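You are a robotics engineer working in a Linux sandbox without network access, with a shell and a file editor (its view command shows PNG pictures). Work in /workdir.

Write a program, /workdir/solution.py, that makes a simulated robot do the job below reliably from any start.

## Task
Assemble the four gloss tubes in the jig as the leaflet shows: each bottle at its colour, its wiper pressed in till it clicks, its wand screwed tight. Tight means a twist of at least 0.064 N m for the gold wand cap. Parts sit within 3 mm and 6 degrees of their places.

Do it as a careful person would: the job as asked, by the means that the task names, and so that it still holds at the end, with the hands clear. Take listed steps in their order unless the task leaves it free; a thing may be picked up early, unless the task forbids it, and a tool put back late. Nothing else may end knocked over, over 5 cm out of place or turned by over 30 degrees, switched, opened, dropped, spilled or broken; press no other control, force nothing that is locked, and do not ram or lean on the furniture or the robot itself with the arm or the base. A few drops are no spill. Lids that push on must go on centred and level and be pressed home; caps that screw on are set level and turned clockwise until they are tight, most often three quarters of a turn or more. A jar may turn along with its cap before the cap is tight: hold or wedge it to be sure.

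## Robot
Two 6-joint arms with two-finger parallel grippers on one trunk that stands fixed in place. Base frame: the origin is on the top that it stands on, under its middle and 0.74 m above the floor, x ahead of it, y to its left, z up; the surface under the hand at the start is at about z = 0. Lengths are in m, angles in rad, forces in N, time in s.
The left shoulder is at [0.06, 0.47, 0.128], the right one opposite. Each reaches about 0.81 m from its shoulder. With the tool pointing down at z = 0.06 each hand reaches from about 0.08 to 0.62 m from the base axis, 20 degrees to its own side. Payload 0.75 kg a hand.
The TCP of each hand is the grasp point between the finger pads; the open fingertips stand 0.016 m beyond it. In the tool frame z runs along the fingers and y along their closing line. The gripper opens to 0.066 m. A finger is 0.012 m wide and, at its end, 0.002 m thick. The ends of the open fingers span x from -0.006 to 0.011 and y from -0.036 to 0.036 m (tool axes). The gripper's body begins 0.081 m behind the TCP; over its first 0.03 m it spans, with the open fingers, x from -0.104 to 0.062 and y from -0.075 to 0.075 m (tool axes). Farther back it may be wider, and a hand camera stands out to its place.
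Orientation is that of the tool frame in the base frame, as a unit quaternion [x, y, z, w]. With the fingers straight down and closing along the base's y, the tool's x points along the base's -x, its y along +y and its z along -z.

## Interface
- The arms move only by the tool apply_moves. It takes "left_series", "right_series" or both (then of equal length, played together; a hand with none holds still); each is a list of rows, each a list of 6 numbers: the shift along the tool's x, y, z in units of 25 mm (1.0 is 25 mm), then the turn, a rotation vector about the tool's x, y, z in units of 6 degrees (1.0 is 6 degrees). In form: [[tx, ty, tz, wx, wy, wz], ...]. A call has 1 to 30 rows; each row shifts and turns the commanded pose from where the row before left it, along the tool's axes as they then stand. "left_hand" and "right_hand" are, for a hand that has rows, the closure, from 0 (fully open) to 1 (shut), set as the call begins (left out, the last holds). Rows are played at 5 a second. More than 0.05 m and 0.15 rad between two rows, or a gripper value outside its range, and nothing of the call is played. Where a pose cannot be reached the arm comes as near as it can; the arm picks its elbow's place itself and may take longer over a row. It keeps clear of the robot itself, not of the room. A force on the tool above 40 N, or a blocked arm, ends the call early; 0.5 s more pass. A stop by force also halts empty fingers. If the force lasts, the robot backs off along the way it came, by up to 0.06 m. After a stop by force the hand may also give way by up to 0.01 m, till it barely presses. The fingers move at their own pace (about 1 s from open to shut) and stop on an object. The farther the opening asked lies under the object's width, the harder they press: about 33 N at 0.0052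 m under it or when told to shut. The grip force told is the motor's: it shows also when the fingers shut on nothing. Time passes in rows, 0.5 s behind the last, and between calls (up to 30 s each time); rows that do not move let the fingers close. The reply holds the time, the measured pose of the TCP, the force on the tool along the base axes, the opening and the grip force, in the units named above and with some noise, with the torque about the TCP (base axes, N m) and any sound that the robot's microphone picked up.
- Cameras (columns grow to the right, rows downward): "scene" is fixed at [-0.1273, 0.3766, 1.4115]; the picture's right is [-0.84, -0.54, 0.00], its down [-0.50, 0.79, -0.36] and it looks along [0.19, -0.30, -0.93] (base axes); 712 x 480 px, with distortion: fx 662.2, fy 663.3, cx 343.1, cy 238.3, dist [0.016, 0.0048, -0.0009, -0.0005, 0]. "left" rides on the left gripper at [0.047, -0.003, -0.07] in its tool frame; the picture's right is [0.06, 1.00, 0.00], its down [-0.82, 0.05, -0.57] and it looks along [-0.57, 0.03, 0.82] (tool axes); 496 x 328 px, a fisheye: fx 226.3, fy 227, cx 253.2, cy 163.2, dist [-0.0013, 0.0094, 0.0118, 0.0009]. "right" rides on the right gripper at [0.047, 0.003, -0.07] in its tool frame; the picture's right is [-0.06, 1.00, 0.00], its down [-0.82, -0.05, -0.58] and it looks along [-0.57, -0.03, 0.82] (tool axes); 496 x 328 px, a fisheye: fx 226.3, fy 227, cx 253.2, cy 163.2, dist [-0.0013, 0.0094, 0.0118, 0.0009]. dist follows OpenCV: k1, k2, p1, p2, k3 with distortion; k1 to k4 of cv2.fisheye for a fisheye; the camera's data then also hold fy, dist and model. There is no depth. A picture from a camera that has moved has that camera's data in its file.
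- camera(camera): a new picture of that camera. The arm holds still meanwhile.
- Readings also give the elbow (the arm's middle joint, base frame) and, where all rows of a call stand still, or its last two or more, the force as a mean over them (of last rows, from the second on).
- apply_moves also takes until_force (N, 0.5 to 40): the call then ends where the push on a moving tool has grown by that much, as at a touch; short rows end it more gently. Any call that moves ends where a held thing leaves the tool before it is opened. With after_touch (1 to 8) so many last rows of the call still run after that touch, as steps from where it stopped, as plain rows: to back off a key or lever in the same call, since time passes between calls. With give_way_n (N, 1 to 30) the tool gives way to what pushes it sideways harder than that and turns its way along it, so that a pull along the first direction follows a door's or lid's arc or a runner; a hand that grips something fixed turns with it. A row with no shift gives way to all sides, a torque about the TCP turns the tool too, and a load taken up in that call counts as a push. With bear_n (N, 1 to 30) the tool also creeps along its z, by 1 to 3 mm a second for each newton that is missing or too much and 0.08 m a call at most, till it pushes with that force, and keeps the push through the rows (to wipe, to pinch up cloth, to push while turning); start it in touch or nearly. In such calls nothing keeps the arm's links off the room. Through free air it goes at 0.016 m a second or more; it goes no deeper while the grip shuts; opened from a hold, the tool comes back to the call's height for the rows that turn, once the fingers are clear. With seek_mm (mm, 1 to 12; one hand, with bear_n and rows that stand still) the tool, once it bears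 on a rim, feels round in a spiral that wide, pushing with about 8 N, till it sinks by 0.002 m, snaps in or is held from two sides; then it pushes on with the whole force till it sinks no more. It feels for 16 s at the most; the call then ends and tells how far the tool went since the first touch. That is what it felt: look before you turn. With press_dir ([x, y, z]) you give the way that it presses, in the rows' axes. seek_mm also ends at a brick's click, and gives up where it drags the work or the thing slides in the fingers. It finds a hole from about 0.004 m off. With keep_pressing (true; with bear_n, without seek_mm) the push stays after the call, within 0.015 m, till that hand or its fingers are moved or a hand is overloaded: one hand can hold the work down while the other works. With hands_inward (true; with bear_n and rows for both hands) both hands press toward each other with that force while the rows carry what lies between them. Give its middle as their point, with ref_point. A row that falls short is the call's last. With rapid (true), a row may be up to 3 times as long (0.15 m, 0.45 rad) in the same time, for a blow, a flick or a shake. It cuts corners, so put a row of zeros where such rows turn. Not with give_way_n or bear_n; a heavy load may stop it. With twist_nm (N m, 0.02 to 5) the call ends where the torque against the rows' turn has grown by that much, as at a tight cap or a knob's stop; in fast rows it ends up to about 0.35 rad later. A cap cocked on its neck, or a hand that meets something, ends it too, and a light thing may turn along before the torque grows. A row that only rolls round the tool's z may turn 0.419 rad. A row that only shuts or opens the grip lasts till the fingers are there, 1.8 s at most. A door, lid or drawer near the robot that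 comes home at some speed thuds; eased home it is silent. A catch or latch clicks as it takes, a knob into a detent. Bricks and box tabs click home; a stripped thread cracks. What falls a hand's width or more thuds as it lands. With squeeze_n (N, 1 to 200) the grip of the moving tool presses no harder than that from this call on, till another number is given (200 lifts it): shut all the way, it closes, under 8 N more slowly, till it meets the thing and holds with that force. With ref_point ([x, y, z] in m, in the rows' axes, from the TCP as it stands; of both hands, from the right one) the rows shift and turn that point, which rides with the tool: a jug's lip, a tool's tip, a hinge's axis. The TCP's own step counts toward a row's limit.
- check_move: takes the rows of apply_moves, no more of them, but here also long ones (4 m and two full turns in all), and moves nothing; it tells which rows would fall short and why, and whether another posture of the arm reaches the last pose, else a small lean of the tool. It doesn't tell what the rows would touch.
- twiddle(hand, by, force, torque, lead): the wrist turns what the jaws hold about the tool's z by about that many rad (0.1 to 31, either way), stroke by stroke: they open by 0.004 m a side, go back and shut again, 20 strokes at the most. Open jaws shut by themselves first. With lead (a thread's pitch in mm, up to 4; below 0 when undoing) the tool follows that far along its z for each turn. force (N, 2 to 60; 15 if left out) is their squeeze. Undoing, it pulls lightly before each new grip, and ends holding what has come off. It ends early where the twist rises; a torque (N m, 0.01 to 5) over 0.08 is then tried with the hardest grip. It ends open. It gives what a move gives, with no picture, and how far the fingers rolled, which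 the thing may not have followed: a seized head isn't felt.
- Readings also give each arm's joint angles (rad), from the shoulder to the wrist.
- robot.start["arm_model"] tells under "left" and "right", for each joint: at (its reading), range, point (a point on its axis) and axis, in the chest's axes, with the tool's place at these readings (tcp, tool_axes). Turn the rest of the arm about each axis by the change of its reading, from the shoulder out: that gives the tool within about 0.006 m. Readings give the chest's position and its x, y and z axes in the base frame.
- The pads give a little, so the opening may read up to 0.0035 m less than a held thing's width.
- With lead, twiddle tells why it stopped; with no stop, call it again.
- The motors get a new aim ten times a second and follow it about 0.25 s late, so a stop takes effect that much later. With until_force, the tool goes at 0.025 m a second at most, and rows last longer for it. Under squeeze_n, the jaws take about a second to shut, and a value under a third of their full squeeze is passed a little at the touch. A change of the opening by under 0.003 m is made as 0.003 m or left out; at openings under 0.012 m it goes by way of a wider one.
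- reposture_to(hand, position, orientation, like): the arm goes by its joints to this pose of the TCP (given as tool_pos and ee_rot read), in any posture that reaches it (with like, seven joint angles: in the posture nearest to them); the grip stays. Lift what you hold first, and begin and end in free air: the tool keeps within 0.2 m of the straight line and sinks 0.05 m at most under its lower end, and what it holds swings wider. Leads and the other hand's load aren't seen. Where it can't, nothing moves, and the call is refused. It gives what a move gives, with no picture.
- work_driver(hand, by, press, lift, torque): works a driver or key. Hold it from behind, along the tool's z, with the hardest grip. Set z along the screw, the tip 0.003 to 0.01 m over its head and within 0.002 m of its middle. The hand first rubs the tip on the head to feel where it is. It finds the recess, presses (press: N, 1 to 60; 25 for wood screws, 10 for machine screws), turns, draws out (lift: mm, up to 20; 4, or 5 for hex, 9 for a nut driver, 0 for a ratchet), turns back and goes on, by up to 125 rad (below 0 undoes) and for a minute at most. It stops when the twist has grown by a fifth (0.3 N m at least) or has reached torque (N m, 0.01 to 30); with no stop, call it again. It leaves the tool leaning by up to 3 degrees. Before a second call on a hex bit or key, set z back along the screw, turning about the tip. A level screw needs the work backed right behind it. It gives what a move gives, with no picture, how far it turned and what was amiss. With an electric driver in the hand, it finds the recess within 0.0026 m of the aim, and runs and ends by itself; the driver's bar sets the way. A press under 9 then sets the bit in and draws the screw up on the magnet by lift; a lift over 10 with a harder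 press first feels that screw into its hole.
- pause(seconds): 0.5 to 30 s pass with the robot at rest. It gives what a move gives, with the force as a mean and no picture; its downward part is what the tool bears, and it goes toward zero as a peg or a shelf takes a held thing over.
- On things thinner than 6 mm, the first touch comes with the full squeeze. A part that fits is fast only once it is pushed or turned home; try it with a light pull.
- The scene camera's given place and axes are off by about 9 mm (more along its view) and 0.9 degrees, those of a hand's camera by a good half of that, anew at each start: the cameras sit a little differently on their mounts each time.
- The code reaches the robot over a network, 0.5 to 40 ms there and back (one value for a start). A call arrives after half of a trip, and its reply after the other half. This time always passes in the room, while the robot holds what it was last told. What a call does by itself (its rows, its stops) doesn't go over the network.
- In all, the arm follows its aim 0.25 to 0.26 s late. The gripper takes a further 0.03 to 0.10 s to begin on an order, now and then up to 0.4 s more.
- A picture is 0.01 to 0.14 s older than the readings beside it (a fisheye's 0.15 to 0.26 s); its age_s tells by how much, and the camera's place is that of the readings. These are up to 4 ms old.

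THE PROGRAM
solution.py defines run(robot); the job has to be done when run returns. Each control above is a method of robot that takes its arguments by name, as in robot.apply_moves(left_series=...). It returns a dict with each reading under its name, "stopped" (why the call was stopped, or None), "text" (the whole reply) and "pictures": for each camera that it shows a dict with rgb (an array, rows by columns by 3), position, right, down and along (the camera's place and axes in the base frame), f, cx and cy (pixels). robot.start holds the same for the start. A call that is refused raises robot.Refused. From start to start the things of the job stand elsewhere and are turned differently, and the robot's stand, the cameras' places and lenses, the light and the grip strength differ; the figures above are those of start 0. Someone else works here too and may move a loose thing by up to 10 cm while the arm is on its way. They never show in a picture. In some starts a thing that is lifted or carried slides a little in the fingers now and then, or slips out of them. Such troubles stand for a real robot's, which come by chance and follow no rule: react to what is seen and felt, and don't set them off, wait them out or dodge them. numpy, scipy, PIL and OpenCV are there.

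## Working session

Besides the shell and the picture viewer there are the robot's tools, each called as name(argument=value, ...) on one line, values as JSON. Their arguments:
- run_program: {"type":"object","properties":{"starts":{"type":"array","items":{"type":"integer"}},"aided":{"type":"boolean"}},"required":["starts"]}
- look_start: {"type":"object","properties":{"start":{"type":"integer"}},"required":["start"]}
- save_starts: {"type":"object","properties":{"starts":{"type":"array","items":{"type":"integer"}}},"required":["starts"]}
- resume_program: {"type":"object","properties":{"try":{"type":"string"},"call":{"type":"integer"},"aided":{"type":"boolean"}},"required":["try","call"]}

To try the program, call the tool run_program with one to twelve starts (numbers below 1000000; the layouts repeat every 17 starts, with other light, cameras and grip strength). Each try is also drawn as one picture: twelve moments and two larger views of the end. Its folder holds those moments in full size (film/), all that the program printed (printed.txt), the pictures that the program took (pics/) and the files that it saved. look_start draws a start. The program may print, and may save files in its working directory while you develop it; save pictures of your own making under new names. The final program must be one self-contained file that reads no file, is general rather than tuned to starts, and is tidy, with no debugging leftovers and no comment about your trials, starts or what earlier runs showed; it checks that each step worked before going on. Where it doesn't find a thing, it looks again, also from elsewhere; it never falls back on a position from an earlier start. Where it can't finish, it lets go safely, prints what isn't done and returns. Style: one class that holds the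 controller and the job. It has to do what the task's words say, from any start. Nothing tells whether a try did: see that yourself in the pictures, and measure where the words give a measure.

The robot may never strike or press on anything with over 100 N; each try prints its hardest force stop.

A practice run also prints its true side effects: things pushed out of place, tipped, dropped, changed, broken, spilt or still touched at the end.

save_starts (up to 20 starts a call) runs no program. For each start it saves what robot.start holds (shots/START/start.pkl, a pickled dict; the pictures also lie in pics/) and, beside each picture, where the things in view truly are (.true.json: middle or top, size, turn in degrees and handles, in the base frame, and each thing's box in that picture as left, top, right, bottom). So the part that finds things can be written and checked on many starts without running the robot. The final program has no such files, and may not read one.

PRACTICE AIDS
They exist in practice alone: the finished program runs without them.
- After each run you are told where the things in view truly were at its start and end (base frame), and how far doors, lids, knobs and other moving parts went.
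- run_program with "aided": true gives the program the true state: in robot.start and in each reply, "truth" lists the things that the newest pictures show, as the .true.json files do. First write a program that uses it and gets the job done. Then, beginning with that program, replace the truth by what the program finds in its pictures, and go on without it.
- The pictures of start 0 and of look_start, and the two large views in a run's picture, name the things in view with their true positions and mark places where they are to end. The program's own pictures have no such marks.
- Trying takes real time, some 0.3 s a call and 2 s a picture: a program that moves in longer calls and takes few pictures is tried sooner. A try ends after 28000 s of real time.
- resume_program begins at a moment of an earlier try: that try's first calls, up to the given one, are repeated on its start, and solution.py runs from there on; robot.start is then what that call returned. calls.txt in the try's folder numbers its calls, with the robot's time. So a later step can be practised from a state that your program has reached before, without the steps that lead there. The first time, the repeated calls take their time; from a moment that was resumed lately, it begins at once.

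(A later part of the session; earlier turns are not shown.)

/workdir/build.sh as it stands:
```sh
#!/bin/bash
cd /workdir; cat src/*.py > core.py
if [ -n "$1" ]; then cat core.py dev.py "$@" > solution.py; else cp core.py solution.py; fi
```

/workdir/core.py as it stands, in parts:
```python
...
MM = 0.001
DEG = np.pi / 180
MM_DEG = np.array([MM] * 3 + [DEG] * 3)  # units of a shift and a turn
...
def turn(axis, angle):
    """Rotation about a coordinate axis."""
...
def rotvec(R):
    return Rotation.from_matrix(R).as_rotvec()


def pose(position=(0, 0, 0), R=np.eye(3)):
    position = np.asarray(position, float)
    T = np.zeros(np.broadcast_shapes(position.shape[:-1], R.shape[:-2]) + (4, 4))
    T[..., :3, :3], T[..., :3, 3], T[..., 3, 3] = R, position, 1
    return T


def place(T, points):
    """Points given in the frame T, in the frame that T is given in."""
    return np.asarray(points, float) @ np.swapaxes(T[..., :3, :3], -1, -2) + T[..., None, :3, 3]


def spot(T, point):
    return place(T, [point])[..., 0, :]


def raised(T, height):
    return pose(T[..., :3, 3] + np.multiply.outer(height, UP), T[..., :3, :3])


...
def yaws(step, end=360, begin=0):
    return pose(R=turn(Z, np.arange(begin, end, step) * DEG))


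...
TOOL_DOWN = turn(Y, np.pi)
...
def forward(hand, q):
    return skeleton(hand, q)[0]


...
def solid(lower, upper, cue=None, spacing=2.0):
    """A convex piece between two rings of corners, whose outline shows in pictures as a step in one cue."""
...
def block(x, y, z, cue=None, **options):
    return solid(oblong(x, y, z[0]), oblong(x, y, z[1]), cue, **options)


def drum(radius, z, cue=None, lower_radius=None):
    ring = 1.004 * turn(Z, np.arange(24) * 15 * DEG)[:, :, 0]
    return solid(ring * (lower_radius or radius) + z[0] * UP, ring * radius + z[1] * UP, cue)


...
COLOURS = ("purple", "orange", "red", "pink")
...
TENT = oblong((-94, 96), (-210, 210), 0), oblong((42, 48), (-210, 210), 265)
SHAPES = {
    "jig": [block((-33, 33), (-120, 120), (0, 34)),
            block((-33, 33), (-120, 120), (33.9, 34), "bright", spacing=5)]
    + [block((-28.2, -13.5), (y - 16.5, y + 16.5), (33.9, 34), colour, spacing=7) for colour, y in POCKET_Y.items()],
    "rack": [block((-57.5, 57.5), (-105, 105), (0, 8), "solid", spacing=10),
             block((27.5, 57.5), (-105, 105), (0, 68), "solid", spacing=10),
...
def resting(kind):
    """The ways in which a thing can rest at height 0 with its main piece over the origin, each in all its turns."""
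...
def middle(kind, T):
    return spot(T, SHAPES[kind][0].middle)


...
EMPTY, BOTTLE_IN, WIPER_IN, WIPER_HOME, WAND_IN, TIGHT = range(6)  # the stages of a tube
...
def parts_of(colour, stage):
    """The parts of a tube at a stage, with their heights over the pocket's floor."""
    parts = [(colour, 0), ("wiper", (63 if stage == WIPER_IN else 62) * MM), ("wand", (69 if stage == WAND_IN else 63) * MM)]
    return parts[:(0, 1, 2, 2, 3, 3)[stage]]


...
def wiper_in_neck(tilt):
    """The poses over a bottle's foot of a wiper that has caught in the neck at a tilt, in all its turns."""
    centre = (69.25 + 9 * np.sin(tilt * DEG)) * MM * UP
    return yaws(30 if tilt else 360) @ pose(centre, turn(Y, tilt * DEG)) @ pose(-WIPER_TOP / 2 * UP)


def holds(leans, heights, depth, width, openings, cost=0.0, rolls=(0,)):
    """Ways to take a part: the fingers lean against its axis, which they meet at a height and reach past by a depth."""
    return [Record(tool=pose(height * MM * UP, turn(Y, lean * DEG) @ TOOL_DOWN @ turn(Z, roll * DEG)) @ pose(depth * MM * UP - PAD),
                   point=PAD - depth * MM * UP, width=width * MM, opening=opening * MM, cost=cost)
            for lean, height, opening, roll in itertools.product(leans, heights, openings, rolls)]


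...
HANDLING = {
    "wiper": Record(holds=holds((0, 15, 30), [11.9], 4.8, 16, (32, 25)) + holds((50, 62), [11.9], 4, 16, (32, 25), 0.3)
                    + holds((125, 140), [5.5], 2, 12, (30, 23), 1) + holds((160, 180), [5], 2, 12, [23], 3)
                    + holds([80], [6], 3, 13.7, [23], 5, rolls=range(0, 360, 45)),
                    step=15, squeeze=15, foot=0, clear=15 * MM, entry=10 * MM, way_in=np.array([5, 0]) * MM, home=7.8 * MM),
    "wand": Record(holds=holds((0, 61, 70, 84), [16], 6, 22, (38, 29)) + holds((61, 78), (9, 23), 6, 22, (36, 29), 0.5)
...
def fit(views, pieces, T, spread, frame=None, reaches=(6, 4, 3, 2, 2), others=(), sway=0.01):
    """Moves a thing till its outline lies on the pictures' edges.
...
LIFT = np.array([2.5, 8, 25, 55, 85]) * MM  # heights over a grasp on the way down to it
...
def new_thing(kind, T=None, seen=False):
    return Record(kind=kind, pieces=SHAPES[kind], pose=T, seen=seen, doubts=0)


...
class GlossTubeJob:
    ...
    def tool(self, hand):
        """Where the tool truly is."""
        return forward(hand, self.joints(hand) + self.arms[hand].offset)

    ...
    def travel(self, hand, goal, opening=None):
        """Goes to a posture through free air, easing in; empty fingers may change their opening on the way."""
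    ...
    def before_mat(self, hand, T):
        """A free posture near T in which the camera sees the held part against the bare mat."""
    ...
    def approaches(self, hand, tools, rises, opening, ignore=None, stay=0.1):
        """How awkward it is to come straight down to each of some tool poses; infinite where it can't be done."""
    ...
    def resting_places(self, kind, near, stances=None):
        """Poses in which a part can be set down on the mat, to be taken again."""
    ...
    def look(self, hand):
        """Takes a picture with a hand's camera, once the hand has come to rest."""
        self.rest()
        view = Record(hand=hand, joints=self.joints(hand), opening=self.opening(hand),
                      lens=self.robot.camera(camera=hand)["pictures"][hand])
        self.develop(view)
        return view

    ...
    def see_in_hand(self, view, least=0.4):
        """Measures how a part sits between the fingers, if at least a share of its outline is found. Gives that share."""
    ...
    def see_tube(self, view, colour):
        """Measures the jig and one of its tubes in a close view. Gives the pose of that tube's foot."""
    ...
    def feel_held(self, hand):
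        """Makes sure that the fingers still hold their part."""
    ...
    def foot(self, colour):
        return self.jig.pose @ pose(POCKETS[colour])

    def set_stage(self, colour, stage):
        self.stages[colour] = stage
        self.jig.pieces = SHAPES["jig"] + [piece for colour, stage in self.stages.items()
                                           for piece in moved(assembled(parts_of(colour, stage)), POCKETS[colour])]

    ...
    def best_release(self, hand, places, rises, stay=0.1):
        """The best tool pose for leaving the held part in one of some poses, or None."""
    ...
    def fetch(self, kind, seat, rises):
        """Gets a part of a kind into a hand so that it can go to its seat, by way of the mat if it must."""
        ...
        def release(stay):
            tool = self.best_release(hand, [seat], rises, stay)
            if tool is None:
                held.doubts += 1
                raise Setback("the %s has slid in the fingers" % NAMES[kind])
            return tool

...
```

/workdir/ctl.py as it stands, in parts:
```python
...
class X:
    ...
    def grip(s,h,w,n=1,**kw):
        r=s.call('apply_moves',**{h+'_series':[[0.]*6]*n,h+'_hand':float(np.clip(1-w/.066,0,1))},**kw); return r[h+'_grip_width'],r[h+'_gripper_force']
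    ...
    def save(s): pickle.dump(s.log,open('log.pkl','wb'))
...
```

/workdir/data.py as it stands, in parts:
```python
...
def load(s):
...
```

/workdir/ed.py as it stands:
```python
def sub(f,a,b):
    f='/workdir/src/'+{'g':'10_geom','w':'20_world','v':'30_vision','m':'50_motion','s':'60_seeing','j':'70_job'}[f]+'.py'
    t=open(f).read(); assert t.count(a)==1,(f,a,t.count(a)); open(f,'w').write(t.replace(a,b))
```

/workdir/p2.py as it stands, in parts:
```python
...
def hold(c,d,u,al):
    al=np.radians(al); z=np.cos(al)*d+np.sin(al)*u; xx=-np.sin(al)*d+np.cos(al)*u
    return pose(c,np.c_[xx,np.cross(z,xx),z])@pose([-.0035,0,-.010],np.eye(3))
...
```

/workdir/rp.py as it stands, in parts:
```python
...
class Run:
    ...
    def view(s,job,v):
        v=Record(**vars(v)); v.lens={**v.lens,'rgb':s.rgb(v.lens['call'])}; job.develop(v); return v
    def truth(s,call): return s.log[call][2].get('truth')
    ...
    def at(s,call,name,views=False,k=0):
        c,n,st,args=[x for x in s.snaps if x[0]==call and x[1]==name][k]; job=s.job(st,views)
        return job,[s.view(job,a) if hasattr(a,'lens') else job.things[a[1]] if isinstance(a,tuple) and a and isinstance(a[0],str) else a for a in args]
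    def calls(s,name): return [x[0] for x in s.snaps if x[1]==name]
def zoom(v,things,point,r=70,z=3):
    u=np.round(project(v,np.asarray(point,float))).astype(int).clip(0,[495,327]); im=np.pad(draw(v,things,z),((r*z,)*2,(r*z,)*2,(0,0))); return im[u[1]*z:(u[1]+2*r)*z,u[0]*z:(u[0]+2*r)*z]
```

```bash
cd /workdir && python - <<'E'
from ed import sub
sub('w','''# What a search goes by: of the leaflet only the front edge stands out against the mat.
TEMPLATES = {**SHAPES, "leaflet": [solid(*TENT), block((-94, -30), (-213, 213), (0, 0.1), "solid", spacing=16)]}
''','''# What a search from afar goes by; of the leaflet only the front edge stands out against the mat.
TEMPLATES = {**SHAPES, "leaflet": [solid(*TENT), block((-94, -30), (-213, 213), (0, 0.1), "solid", spacing=16)],
             "wiper": [drum(6, (0, 11.3), "solid"), drum(7.9, (11.3, 12.5), "bright"), *SHAPES["wiper"][2:]]}
''')
E
./build.sh; cat > y11.py <<'E'
from rp import *
import core,sys,os,time,collections
CEN={'wiper':.00625,'wand':-.0125}
out=[]
for name in sys.argv[2:]:
    R=Run(name); prev=None
    for c,n,st,args in R.snaps:
        if n!='see_in_hand': continue
        job=R.job(st); v=R.view(job,args[0]); h=job.arms[v.hand].held
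        if h is None or v.opening<.4*h.hold.width: continue
        first=prev is None or c-prev>14; prev=c
        if not first: continue
        tr=R.truth(v.lens['call']); key={'wand':'wand cap','wiper':'wiper'}.get(h.kind,h.kind+' gloss')
        def err():
            T=v.tool@h.grip; p=spot(T,[0,0,CEN.get(h.kind,.0365)]); t=min((t for t in tr if key in t['name']),key=lambda t:norm(t['centre']-p))
            return np.r_[(p-t['centre'])*1e3,np.degrees(np.arccos(np.clip(T[2,2],-1,1)))-t['tilt']]
        try: e0=err()
        except ValueError: continue
        g0=h.grip; sh=job.see_in_hand(v,0); e1=err(); d=h.grip@inv(g0)
        cm=np.zeros(3)
        nx=[s for s in R.snaps if s[0]==c and s[1]=='see_tube']
        if nx:
            try:
                job.see_tube(v,nx[0][3][1]); t=[t for t in tr if 'jig' in t['name']][0]; cm=(spot(job.jig.pose,[0,0,.017])-t['centre'])*1e3
            except Exception: pass
        out.append((name,c,h.kind if h.kind not in COLOURS else 'bottle',np.degrees(np.arccos(-h.hold.tool[2,2])),sh,e0-np.r_[cm,0],e1-np.r_[cm,0],bool(nx),np.degrees(rotvec(d[:3,:3]))[1]))
pickle.dump(out,open('viz/y11_%s.pkl'%sys.argv[1],'wb'))
E
export OMP_NUM_THREADS=1; (timeout 560 python y11.py a 015_start{0,3,4,5,8} 014_start{1,2,4,16} &) ; timeout 560 python y11.py b 015_start{9,11,12,15} 014_start{7,8,9,10,14} ; sleep 20; python - <<'E'
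import pickle,numpy as np
np.set_printoptions(precision=1,suppress=True,linewidth=200)
O=sum((pickle.load(open('viz/y11_%s.pkl'%k,'rb')) for k in 'ab'),[])
for kind in ('bottle','wiper'):
    L=[o for o in O if o[2]==kind and o[7]]
    print(kind,len(L),'share',np.percentile([o[4]*100 for o in L],[0,10,50,90]),'rms before',np.sqrt(np.mean([o[5]**2 for o in L],0)),'after',np.sqrt(np.mean([o[6]**2 for o in L],0)))
    for lo,hi in ((0,.4),(.4,.55),(.55,.7),(.7,1)):
        M=[o for o in L if lo<=o[4]<hi]
        if M: print('  ',lo,len(M),np.sqrt(np.mean([o[5]**2 for o in M],0)),np.sqrt(np.mean([o[6]**2 for o in M],0)),np.mean([o[6] for o in M],0))
    for o in sorted(L,key=lambda o:-np.abs(o[6]*[1,1,.5,.3]).max())[:8]: print('    ',o[0],o[1],'a%.0f sh%.2f'%o[3:5],o[5],o[6],'%.0f'%o[8])
print([(o[0],o[1],round(o[3]),round(float(o[4]),2),o[5],o[6]) for o in O if o[2]=='wiper' and not o[7]])
E
```

```text
bottle 75 share [50.1 66.5 74.6 82.6] rms before [1.2 0.8 1.7 0.7] after [1.3 0.6 0.7 0.5]
   0.4 1 [0.5 0.8 0.8 1.2] [0.7 0.7 1.4 1.6] [ 0.7  0.7  1.4 -1.6]
   0.55 17 [0.9 0.5 0.9 0.7] [0.8 0.5 0.8 0.4] [ 0.3 -0.3 -0.6  0.2]
   0.7 57 [1.3 0.8 1.9 0.7] [1.4 0.7 0.7 0.4] [ 0.8  0.  -0.6 -0.1]
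     015_start15 174 a0 sh0.88 [ 6.3 -2.7 -1.4 -0.5] [ 5.9 -2.8 -1.   0.1] -0
     015_start9 114 a0 sh0.72 [ 3.   0.4  1.  -0.3] [ 3.6  0.4  0.2 -0.2] -0
     014_start4 111 a0 sh0.75 [ 2.4  0.6  2.4 -1.4] [ 3.5  0.8 -0.4 -0.7] 0
     015_start4 113 a14 sh0.73 [ 2.6  2.7  2.  -1.8] [ 3.   0.3 -0.1 -1.2] -0
     014_start4 139 a0 sh0.73 [ 2.9  0.7 -1.7 -0.2] [ 2.5  0.7 -0.8  0.5] 1
     015_start8 133 a0 sh0.80 [ 1.1  0.   1.9 -0.2] [ 2.2  0.1  0.  -0.3] 0
     015_start5 110 a14 sh0.76 [ 1.6  1.2  0.6 -0.9] [ 2.   0.1  0.  -0.4] -0
     014_start16 107 a0 sh0.76 [ 1.  -0.6 -0.  -0.3] [ 1.9 -0.3 -0.5 -0.1] 0
wiper 72 share [30.4 41.9 53.5 60.9] rms before [1.1 0.6 5.9 3.1] after [ 1.6  1.   6.4 12.9]
   0 4 [ 1.3  0.4 24.  12.5] [ 2.9  2.  22.7 18.3] [-1.5  0.7 10.3 -0.2]
   0.4 34 [1.2 0.6 1.5 0.9] [ 1.7  0.9  3.8 14.7] [-0.2  0.1 -1.  10.3]
   0.55 33 [1.  0.6 1.6 1. ] [1.2 1.  3.5 9.7] [0.2 0.  0.4 6.2]
   0.7 1 [0.4 0.4 0.7 0.2] [0.2 1.  0.2 8.5] [ 0.2 -1.   0.2  8.5]
     014_start4 519 a50 sh0.30 [ -0.    0.1  47.9 -24.9] [ -5.    3.9  44.9 -24.6] 1
     014_start8 310 a30 sh0.50 [-0.2  1.3 -2.  -0.1] [ 0.4 -1.4 -2.5 27.4] -28
     014_start7 341 a15 sh0.52 [-0.1 -0.  -0.9 -0.6] [-2.5 -1.2  0.5 27.1] -28
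     014_start4 334 a30 sh0.39 [-1.3  0.5 -1.9 -0.6] [-1.8 -0.6 -6.5 26.9] -27
     015_start0 391 a30 sh0.50 [ 1.8  0.1 -0.2 -0.4] [ 0.5 -0.1 -4.7 26.7] -27
     015_start3 440 a30 sh0.58 [-0.5  0.4 -0.3 -0.7] [-0.  -1.5 -6.  26.6] -27
     014_start1 281 a30 sh0.45 [-0.7  1.2 -2.2 -0.1] [-0.7 -0.1 -6.6 26.4] -27
     014_start7 313 a30 sh0.50 [-0.3  1.  -2.  -0.3] [-0.5 -1.  -0.8 26.2] -27
[('014_start4', 562, 50, 0.29, array([-114.6, -106.4,   13.2,   79.9]), array([-119.5,  -98.4,   14.4,   61.7])), ('014_start16', 352, 30, 0.62, array([  1.6,  -1.5,  -2.7, -18.8]), array([ 1.7, -1.4,  1.5, -2.2]))]
```

```bash
cd /workdir && cat > y12.py <<'E'
from rp import *
import core,sys
ims=[]
for name,c in (('014_start8',310),('014_start7',341),('015_start3',440),('015_start9',281),('014_start16',352),('015_start3',300)):
    R=Run(name); c=min(R.calls('see_in_hand'),key=lambda x:abs(x-c)); job,(v,proof)=R.at(c,'see_in_hand'); h=job.arms[v.hand].held; T0=v.tool@h.grip
    f0=fit([v],h.pieces,T0,np.array([2,.7,2,1,2,1.5])*MM_DEG,v.tool@pose(h.hold.point),(7,5,3,2,2)); 
    sh=job.see_in_hand(v,0); p=spot(v.tool,[3*MM,0,14*MM]); print(c,f0.share,f0.shown,sh)
    ims.append(np.vstack([zoom(v,[(h.pieces,T)] if T is not None else [],p,44,3) for T in (None,f0.pose,v.tool@h.grip)]))
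Image.fromarray(np.hstack(ims)).save('viz/y12.png')
E
OMP_NUM_THREADS=1 timeout 550 python y12.py
```

```text
Traceback (most recent call last):
  File "/workdir/y12.py", line 5, in <module>
    R=Run(name); c=min(R.calls('see_in_hand'),key=lambda x:abs(x-c)); job,(v,proof)=R.at(c,'see_in_hand'); h=job.arms[v.hand].held; T0=v.tool@h.grip
                                                                          ^^^^^^^^^
ValueError: not enough values to unpack (expected 2, got 1)
```

View /workdir/viz/y12.png

```text
The path /workdir/viz/y12.png does not exist. Please provide a valid path.
```

```bash
cd /workdir && sed -i 's/job,(v,proof)=/job,(v,*_)=/' y12.py && OMP_NUM_THREADS=1 timeout 550 python y12.py
```

```text
310 0.41006097 36 0.5
341 0.44131097 36 0.5222868
440 0.565438 34 0.5785985
281 0.67156863 46 0.67156863
352 0.5734953 31 0.6225198
300 0.40504807 47 0.62333333
```

View /workdir/viz/y12.png

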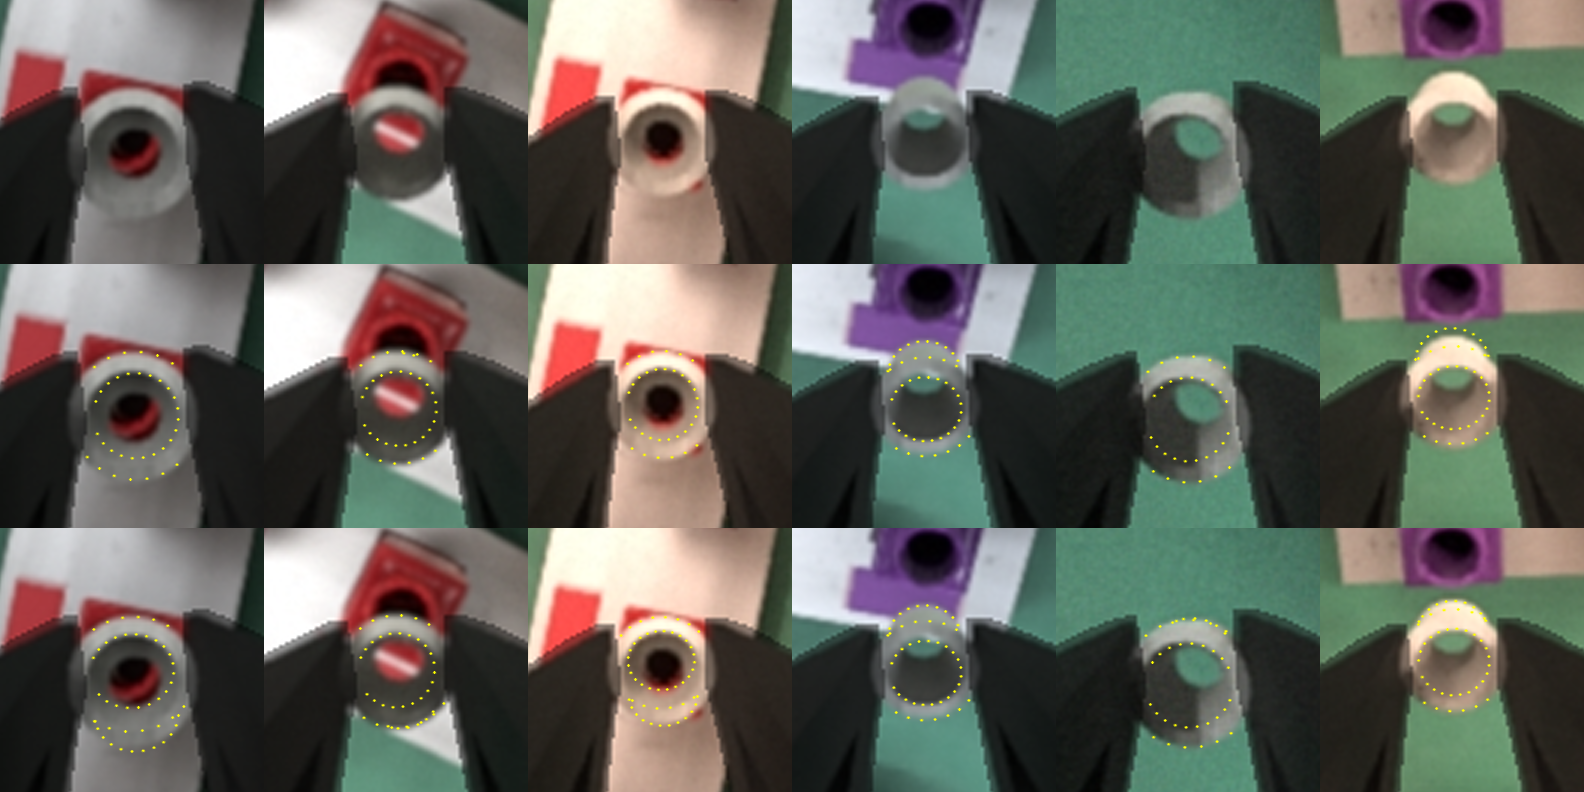

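```bash
cd /workdir && python - <<'E'
from ed import sub
sub('s','''        """Measures how a part sits between the fingers, if at least a share of its outline is found. Gives that share."""
        held = self.arms[view.hand].held
        self.feel_held(view.hand)
''','''        """Measures how a part sits between the fingers, if at least a share of its outline is found. Gives that share."""
        held = self.arms[view.hand].held
        self.feel_held(view.hand)
        if held.kind == "wiper":  # too dim in the hand's shadow; it stays as it was taken
            return 0
''')
sub('j','''        self.travel(hand, self.before_mat(hand, raised(release(0.1), rises[-1])))
        share = self.see_in_hand(self.look(hand))
''','''        share = 0
        if kind == "wand":  # its white stem doesn't show against the jig
            self.travel(hand, self.before_mat(hand, raised(release(0.1), rises[-1])))
            share = self.see_in_hand(self.look(hand))
''')
E
./build.sh; cat > y13.py <<'E'
"plan the awkward cases offline"
from rp import *
import core,time
def dry(job):
    def take(part,g):
        print('   take',part.kind,middle(part.kind,part.pose)*1e3,g.hand,'a%.0f o%.0f w%.1f lean%.0f c%.1f'%(np.degrees(np.arccos(-g.hold.tool[2,2])),g.hold.opening*1e3,g.hold.width*1e3,np.degrees(np.arccos(-g.tool[2,2])),g.cost))
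        job.things=[t for t in job.things if t is not part]; job.arms[g.hand].held=part; part.hold=g.hold; part.grip=inv(g.hold.tool); job.reading=dict(job.reading)
        T=forward(g.hand,g.top); job.reading[g.hand+'_tool_pos']=T[:3,3]; job.reading[g.hand+'_ee_rot']=Rotation.from_matrix(T[:3,:3]).as_quat()
    job.take=take
    for n in ('park','travel','see_in_hand','look','go_over','glide'): setattr(job,n,lambda *a,**k:None)
    def let_go(h,r): job.arms[h].held=None
    job.let_go=let_go
def case(name,call,colour,kind,T,stage=None):
    R=Run(name); job,_=R.at(min(x for x in R.calls('advance') if x>=call),'advance',views=True); dry(job)
    job.things=[t for t in job.things if t.kind!=kind]; part=new_thing(kind,T(job),True); job.things.append(part); job.tries=0
    if stage is not None: job.set_stage(colour,stage)
    k,height=parts_of(colour,job.stages[colour]+1)[-1]; way=HANDLING[kind]; rises=np.linspace(way.way_in[-1]+7*MM,way.entry+45*MM,5); seat=raised(job.foot(colour),height)
    print(name,kind)
    for i in range(4):
        t0=time.time()
        try: job.fetch(kind,seat,rises)
        except Setback as e: print('   !!',e,part.pose[:3,2],middle(kind,part.pose)*1e3); part.seen=True; part.pose=pose(middle(kind,part.pose)*[1,1,0])@resting(kind)[2 if part.pose[2,2]<-.7 else 1][0] if 'where it was' in str(e) else part.pose
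        print('   %.0fs'%(time.time()-t0),'now',middle(kind,part.pose)*1e3,part.pose[:3,2])
        if any(a.held for a in job.arms.values()): break
W=resting('wiper')
if __name__=='__main__':
    case('015_start4',652,'pink','wiper',lambda j:pose([.2237,.1056,0])@W[2][0])
    case('015_start11',363,'pink','wiper',lambda j:pose([.118,-.1058,0])@W[2][0])
    for k in (0,2,4): case('015_start15',780,'pink','wiper',lambda j:pose(spot(j.jig.pose,[.001,-.054,.034]))@W[1][k])
    for tilt,k in ((30,0),(48,3),(48,6),(95,8)): case('015_start4',603,'red','wiper',lambda j:j.foot('red')@wiper_in_neck(tilt)[k],BOTTLE_IN)
E
OMP_NUM_THREADS=1 timeout 560 python y13.py
```

```text
015_start4 wiper
   take wiper [223.7  105.6    6.85] left a140 o30 w12.0 lean40 c4.0
   !! the wiper is not where it was [-0.   -0.64 -0.77] [360.   200.39  10.26]
   45s now [360.   200.39   6.85] [ 0.  0. -1.]
   take wiper [360.   200.39   6.85] left a140 o23 w12.0 lean40 c2.3
   !! the wiper is not where it was [ 0.    0.64 -0.77] [420.   319.61  10.26]
   37s now [420.   319.61   6.85] [ 0.  0. -1.]
   take wiper [420.   319.61   6.85] left a140 o30 w12.0 lean40 c1.9
   !! the wiper is not where it was [ 0.64 -0.   -0.77] [379.61 140.    10.26]
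   41s now [379.61 140.     6.85] [ 0.  0. -1.]
   take wiper [379.61 140.     6.85] left a140 o23 w12.0 lean40 c2.0
   !! the wiper is not where it was [ 0.64 -0.   -0.77] [379.61 140.    10.26]
   38s now [379.61 140.     6.85] [ 0.  0. -1.]
015_start11 wiper
   take wiper [ 118.   -105.8     6.85] left a160 o23 w12.0 lean20 c6.1
   !! the wiper is not where it was [ 0.    0.34 -0.94] [260.   139.79   9.1 ]
   32s now [260.   139.79   6.85] [ 0.  0. -1.]
   take wiper [260.   139.79   6.85] left a140 o30 w12.0 lean40 c2.1
   !! the wiper is not where it was [ 0.64 -0.   -0.77] [259.61 140.    10.26]
   26s now [259.61 140.     6.85] [ 0.  0. -1.]
   take wiper [259.61 140.     6.85] left a140 o30 w12.0 lean40 c2.0
   !! the wiper is not where it was [ 0.64 -0.   -0.77] [259.61 140.    10.26]
   25s now [259.61 140.     6.85] [ 0.  0. -1.]
   take wiper [259.61 140.     6.85] left a140 o30 w12.0 lean40 c2.0
   !! the wiper is not where it was [ 0.64 -0.   -0.77] [259.61 140.    10.26]
   24s now [259.61 140.     6.85] [ 0.  0. -1.]
015_start15 wiper
   take wiper [223.24 -32.87  41.27] left a80 o23 w13.7 lean0 c8.0
   21s now [400.3  359.49   6.88] [-0.49  0.85  0.17]
   take wiper [400.3  359.49   6.88] left a30 o25 w16.0 lean50 c2.2
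   2s now [400.3  359.49   6.88] [-0.49  0.85  0.17]
015_start15 wiper
   take wiper [223.24 -32.87  41.27] left a80 o23 w13.7 lean0 c7.6
   17s now [400.3  359.49   6.88] [-0.49  0.85  0.17]
   take wiper [400.3  359.49   6.88] left a30 o25 w16.0 lean50 c2.2
   2s now [400.3  359.49   6.88] [-0.49  0.85  0.17]
015_start15 wiper
   take wiper [223.24 -32.87  41.27] left a80 o23 w13.7 lean0 c7.8
   18s now [400.3  359.49   6.88] [-0.49  0.85  0.17]
   take wiper [400.3  359.49   6.88] left a30 o25 w16.0 lean50 c2.2
   2s now [400.3  359.49   6.88] [-0.49  0.85  0.17]
015_start4 wiper
   take wiper [274.12 106.45  84.4 ] left a30 o32 w16.0 lean0 c1.3
   4s now [274.12 106.45  84.4 ] [0.51 0.01 0.86]
015_start4 wiper
   take wiper [274.44 106.02  86.71] left a30 o32 w16.0 lean18 c1.2
   3s now [274.44 106.02  86.71] [-0.01  0.75  0.67]
015_start4 wiper
   take wiper [274.88 106.47  86.7 ] left a30 o32 w16.0 lean18 c1.5
   4s now [274.88 106.47  86.7 ] [-0.74 -0.01  0.67]
015_start4 wiper
   take wiper [274.74 107.    89.43] right a62 o32 w16.0 lean33 c3.2
   3s now [274.74 107.    89.43] [-0.48 -0.87 -0.08]
```

```bash
cd /workdir && python - <<'E'
from ed import sub
sub('w','holds((125, 140), [5.5], 2, 12, (30, 23), 1)','holds((132, 140), [5.5], 2, 12, (30, 23), 1)')
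sub('j','''        """Sets the held part on the bare mat: in a way that it can rest in, or else as it hangs."""
''','''        """Sets the held part on the bare mat: in a way that it can rest in, or else as near to upright as it goes."""
''')
sub('j','''        if not steady:
            T = pose(R=TOOL_DOWN) @ held.grip
            lowest = min(place(T, piece.edges[:, 0])[:, 2].min() for piece in held.pieces)
            tool = self.best_release(hand, self.resting_places(held.kind, near, yaws(90) @ raised(T, -lowest)), LIFT)
        if tool is None:
''','''        for T in sorted(pose(R=turn(Y, np.array([-35, 0, 35]) * DEG) @ TOOL_DOWN) @ held.grip, key=lambda T: -T[2, 2]):
            if tool is None:
                lowest = min(place(T, piece.edges[:, 0])[:, 2].min() for piece in held.pieces)
                tool = self.best_release(hand, self.resting_places(held.kind, near, yaws(90) @ raised(T, -lowest)), LIFT)
        if tool is None:
''')
sub('j','''        ways = self.approaches(hand, tools, rises, (held.hold.opening, held.hold.width), stay=stay)
        return tools[np.argmin(ways.cost)] if np.isfinite(ways.cost.min()) else None
''','''        cost = self.approaches(hand, tools, rises, (held.hold.opening, held.hold.width), stay=stay).cost
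        cost += 3 * norm(tools[:, :3, 3] - self.tool(hand)[:3, 3], axis=1)
        return tools[np.argmin(cost)] if np.isfinite(cost.min()) else None
''')
E
./build.sh; cat > y14.py <<'E'
from y13 import *
import y13
W=resting('wiper')
W[2]=W[2]
def res(kind): return W
case('015_start4',652,'pink','wiper',lambda j:pose([.2237,.1056,0])@W[2][0])
case('015_start11',363,'pink','wiper',lambda j:pose([.118,-.1058,0])@W[2][0])
B=resting('red')
for k in (0,9,18,27): case('015_start16',283,'red','red',lambda j:pose([.33,.1,0])@B[1][k])
E
sed -i 's/resting(kind)\[2 if part.pose\[2,2\]<-.7 else 1\]\[0\]/resting(kind)[2 if part.pose[2,2]<-.6 else 0 if part.pose[2,2]>.93 else 1][0]/' y13.py; OMP_NUM_THREADS=1 timeout 560 python y14.py
```

```text
015_start4 wiper
   take wiper [223.7  105.6    6.85] left a140 o30 w12.0 lean40 c4.0
   !! the wiper is not where it was [-0.97  0.   -0.26] [160.58 240.     9.3 ]
   46s now [160.58 240.     6.88] [0.98 0.   0.17]
   take wiper [160.58 240.     6.88] left a50 o32 w16.0 lean30 c2.8
   2s now [160.58 240.     6.88] [0.98 0.   0.17]
015_start11 wiper
   take wiper [ 118.   -105.8     6.85] left a160 o23 w12.0 lean20 c6.1
   !! the wiper is not where it was [-0.   -0.82 -0.57] [280.   -19.51  10.32]
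   29s now [280.   -19.51   6.88] [0.98 0.   0.17]
   take wiper [280.   -19.51   6.88] left a62 o25 w16.0 lean18 c3.0
   3s now [280.   -19.51   6.88] [0.98 0.   0.17]
015_start16 red
   take red [330. 100.  12.] left a60 o44 w24.0 lean30 c5.7
   0s now [330. 100.  12.] [1. 0. 0.]
015_start16 red
   take wand [373.93  99.42  11.  ] left a84 o29 w22.0 lean6 c2.6
   3s now [330. 100.  12.] [0. 1. 0.]
   take red [330. 100.  12.] left a80 o34 w24.0 lean10 c12.5
   !! the red bottle is not where it was [ 0.71 -0.    0.71] [136.11 180.    30.26]
   2s now [136.11 180.    12.  ] [1. 0. 0.]
   take red [136.11 180.    12.  ] left a60 o34 w24.0 lean30 c2.6
   0s now [136.11 180.    12.  ] [1. 0. 0.]
015_start16 red
   take wand [373.93  99.42  11.  ] left a90 o13 w5.5 lean0 c3.0
   3s now [330. 100.  12.] [-1.  0.  0.]
   !! no red bottle can be taken where it lies [-1.  0.  0.] [330. 100.  12.]
   1s now [330. 100.  12.] [-1.  0.  0.]
   !! no red bottle can be taken where it lies [-1.  0.  0.] [330. 100.  12.]
   1s now [330. 100.  12.] [-1.  0.  0.]
   !! no red bottle can be taken where it lies [-1.  0.  0.] [330. 100.  12.]
   1s now [330. 100.  12.] [-1.  0.  0.]
015_start16 red
   take wand [373.93  99.42  11.  ] left a84 o29 w22.0 lean6 c2.6
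   3s now [330. 100.  12.] [-0. -1.  0.]
   !! no red bottle can be taken where it lies [-0. -1.  0.] [330. 100.  12.]
   2s now [330. 100.  12.] [-0. -1.  0.]
   !! no red bottle can be taken where it lies [-0. -1.  0.] [330. 100.  12.]
   2s now [330. 100.  12.] [-0. -1.  0.]
   !! no red bottle can be taken where it lies [-0. -1.  0.] [330. 100.  12.]
   2s now [330. 100.  12.] [-0. -1.  0.]
```

```bash
cd /workdir; ls; cat build.sh; wc -l src/*.py solution.py; cat j0.py; tail -5 j1.py; ls runs | tail -20
```

```text
an1.py
an2.py
an3.py
an4.py
build.sh
calib.pkl
cam.py
core.py
ctl.py
data.py
dev.py
dev_old.py
e2.py
e3.py
e4.py
ed.py
explib.py
fake.py
finger.pkl
fingerfit.py
fk2.py
j0.py
j1.py
jigfit.py
kin.py
lg.sh
mem.txt
mk.sh
p1.py
p2.py
p3.py
pics
rp.py
runs
s1.py
shots
solution.py
src
src_014
src_015
src_old
start0
t1.py
t10.py
t11.py
t12.py
t13.py
t14.py
t15.py
t2.py
t3.py
t4.py
t5.py
t6.py
t7.py
t8.py
t9.py
truth.py
u1.py
u2.py
u3.py
u4.py
u5.py
u6.py
u7.py
u8.py
util.py
v1.py
v2.py
v3.py
v4.py
v5.py
v6.py
v7.py
v8.py
v9.py
viz
vz.py
w1.py
w2.py
w3.py
w4.py
w5.py
w6.py
w7.py
x1.py
x10.py
x11.py
x12.py
x2.py
x3.py
x4.py
x5.py
x6.py
x7.py
x8.py
x9.py
y1.py
y10.py
y11.py
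y12.py
y13.py
y14.py
y2.py
y3.py
y4.py
y5.py
y6.py
y7.py
y8.py
y9.py
#!/bin/bash
cd /workdir; cat src/*.py > core.py
if [ -n "$1" ]; then cat core.py dev.py "$@" > solution.py; else cp core.py solution.py; fi
    23 src/00_head.py
   169 src/10_geom.py
   204 src/20_world.py
   270 src/30_vision.py
   332 src/50_motion.py
   260 src/60_seeing.py
   373 src/70_job.py
  1631 solution.py
  3262 total
def main(job,rec): job.run()
            u=plan.pop('jig')[1]; rec.note('JIG MOVED',u); job.jig.pose=pose(.07*turn(Z,u*6.28)[:,0])@job.jig.pose@pose(R=turn(Z,.2))
        return insert(colour)
    job.play,job.lower,job.travel,job.insert=play_,lower_,travel_,insert_
    job.run()
SEED=1; ODDS=dict(bottle=.6,wiper=1,wand=.7,shallow=.8,jig=.3)
014_start1
014_start10
014_start14
014_start16
014_start2
014_start4
014_start6
014_start7
014_start8
014_start9
015_start0
015_start11
015_start12
015_start15
015_start16
015_start3
015_start4
015_start5
015_start8
015_start9
```

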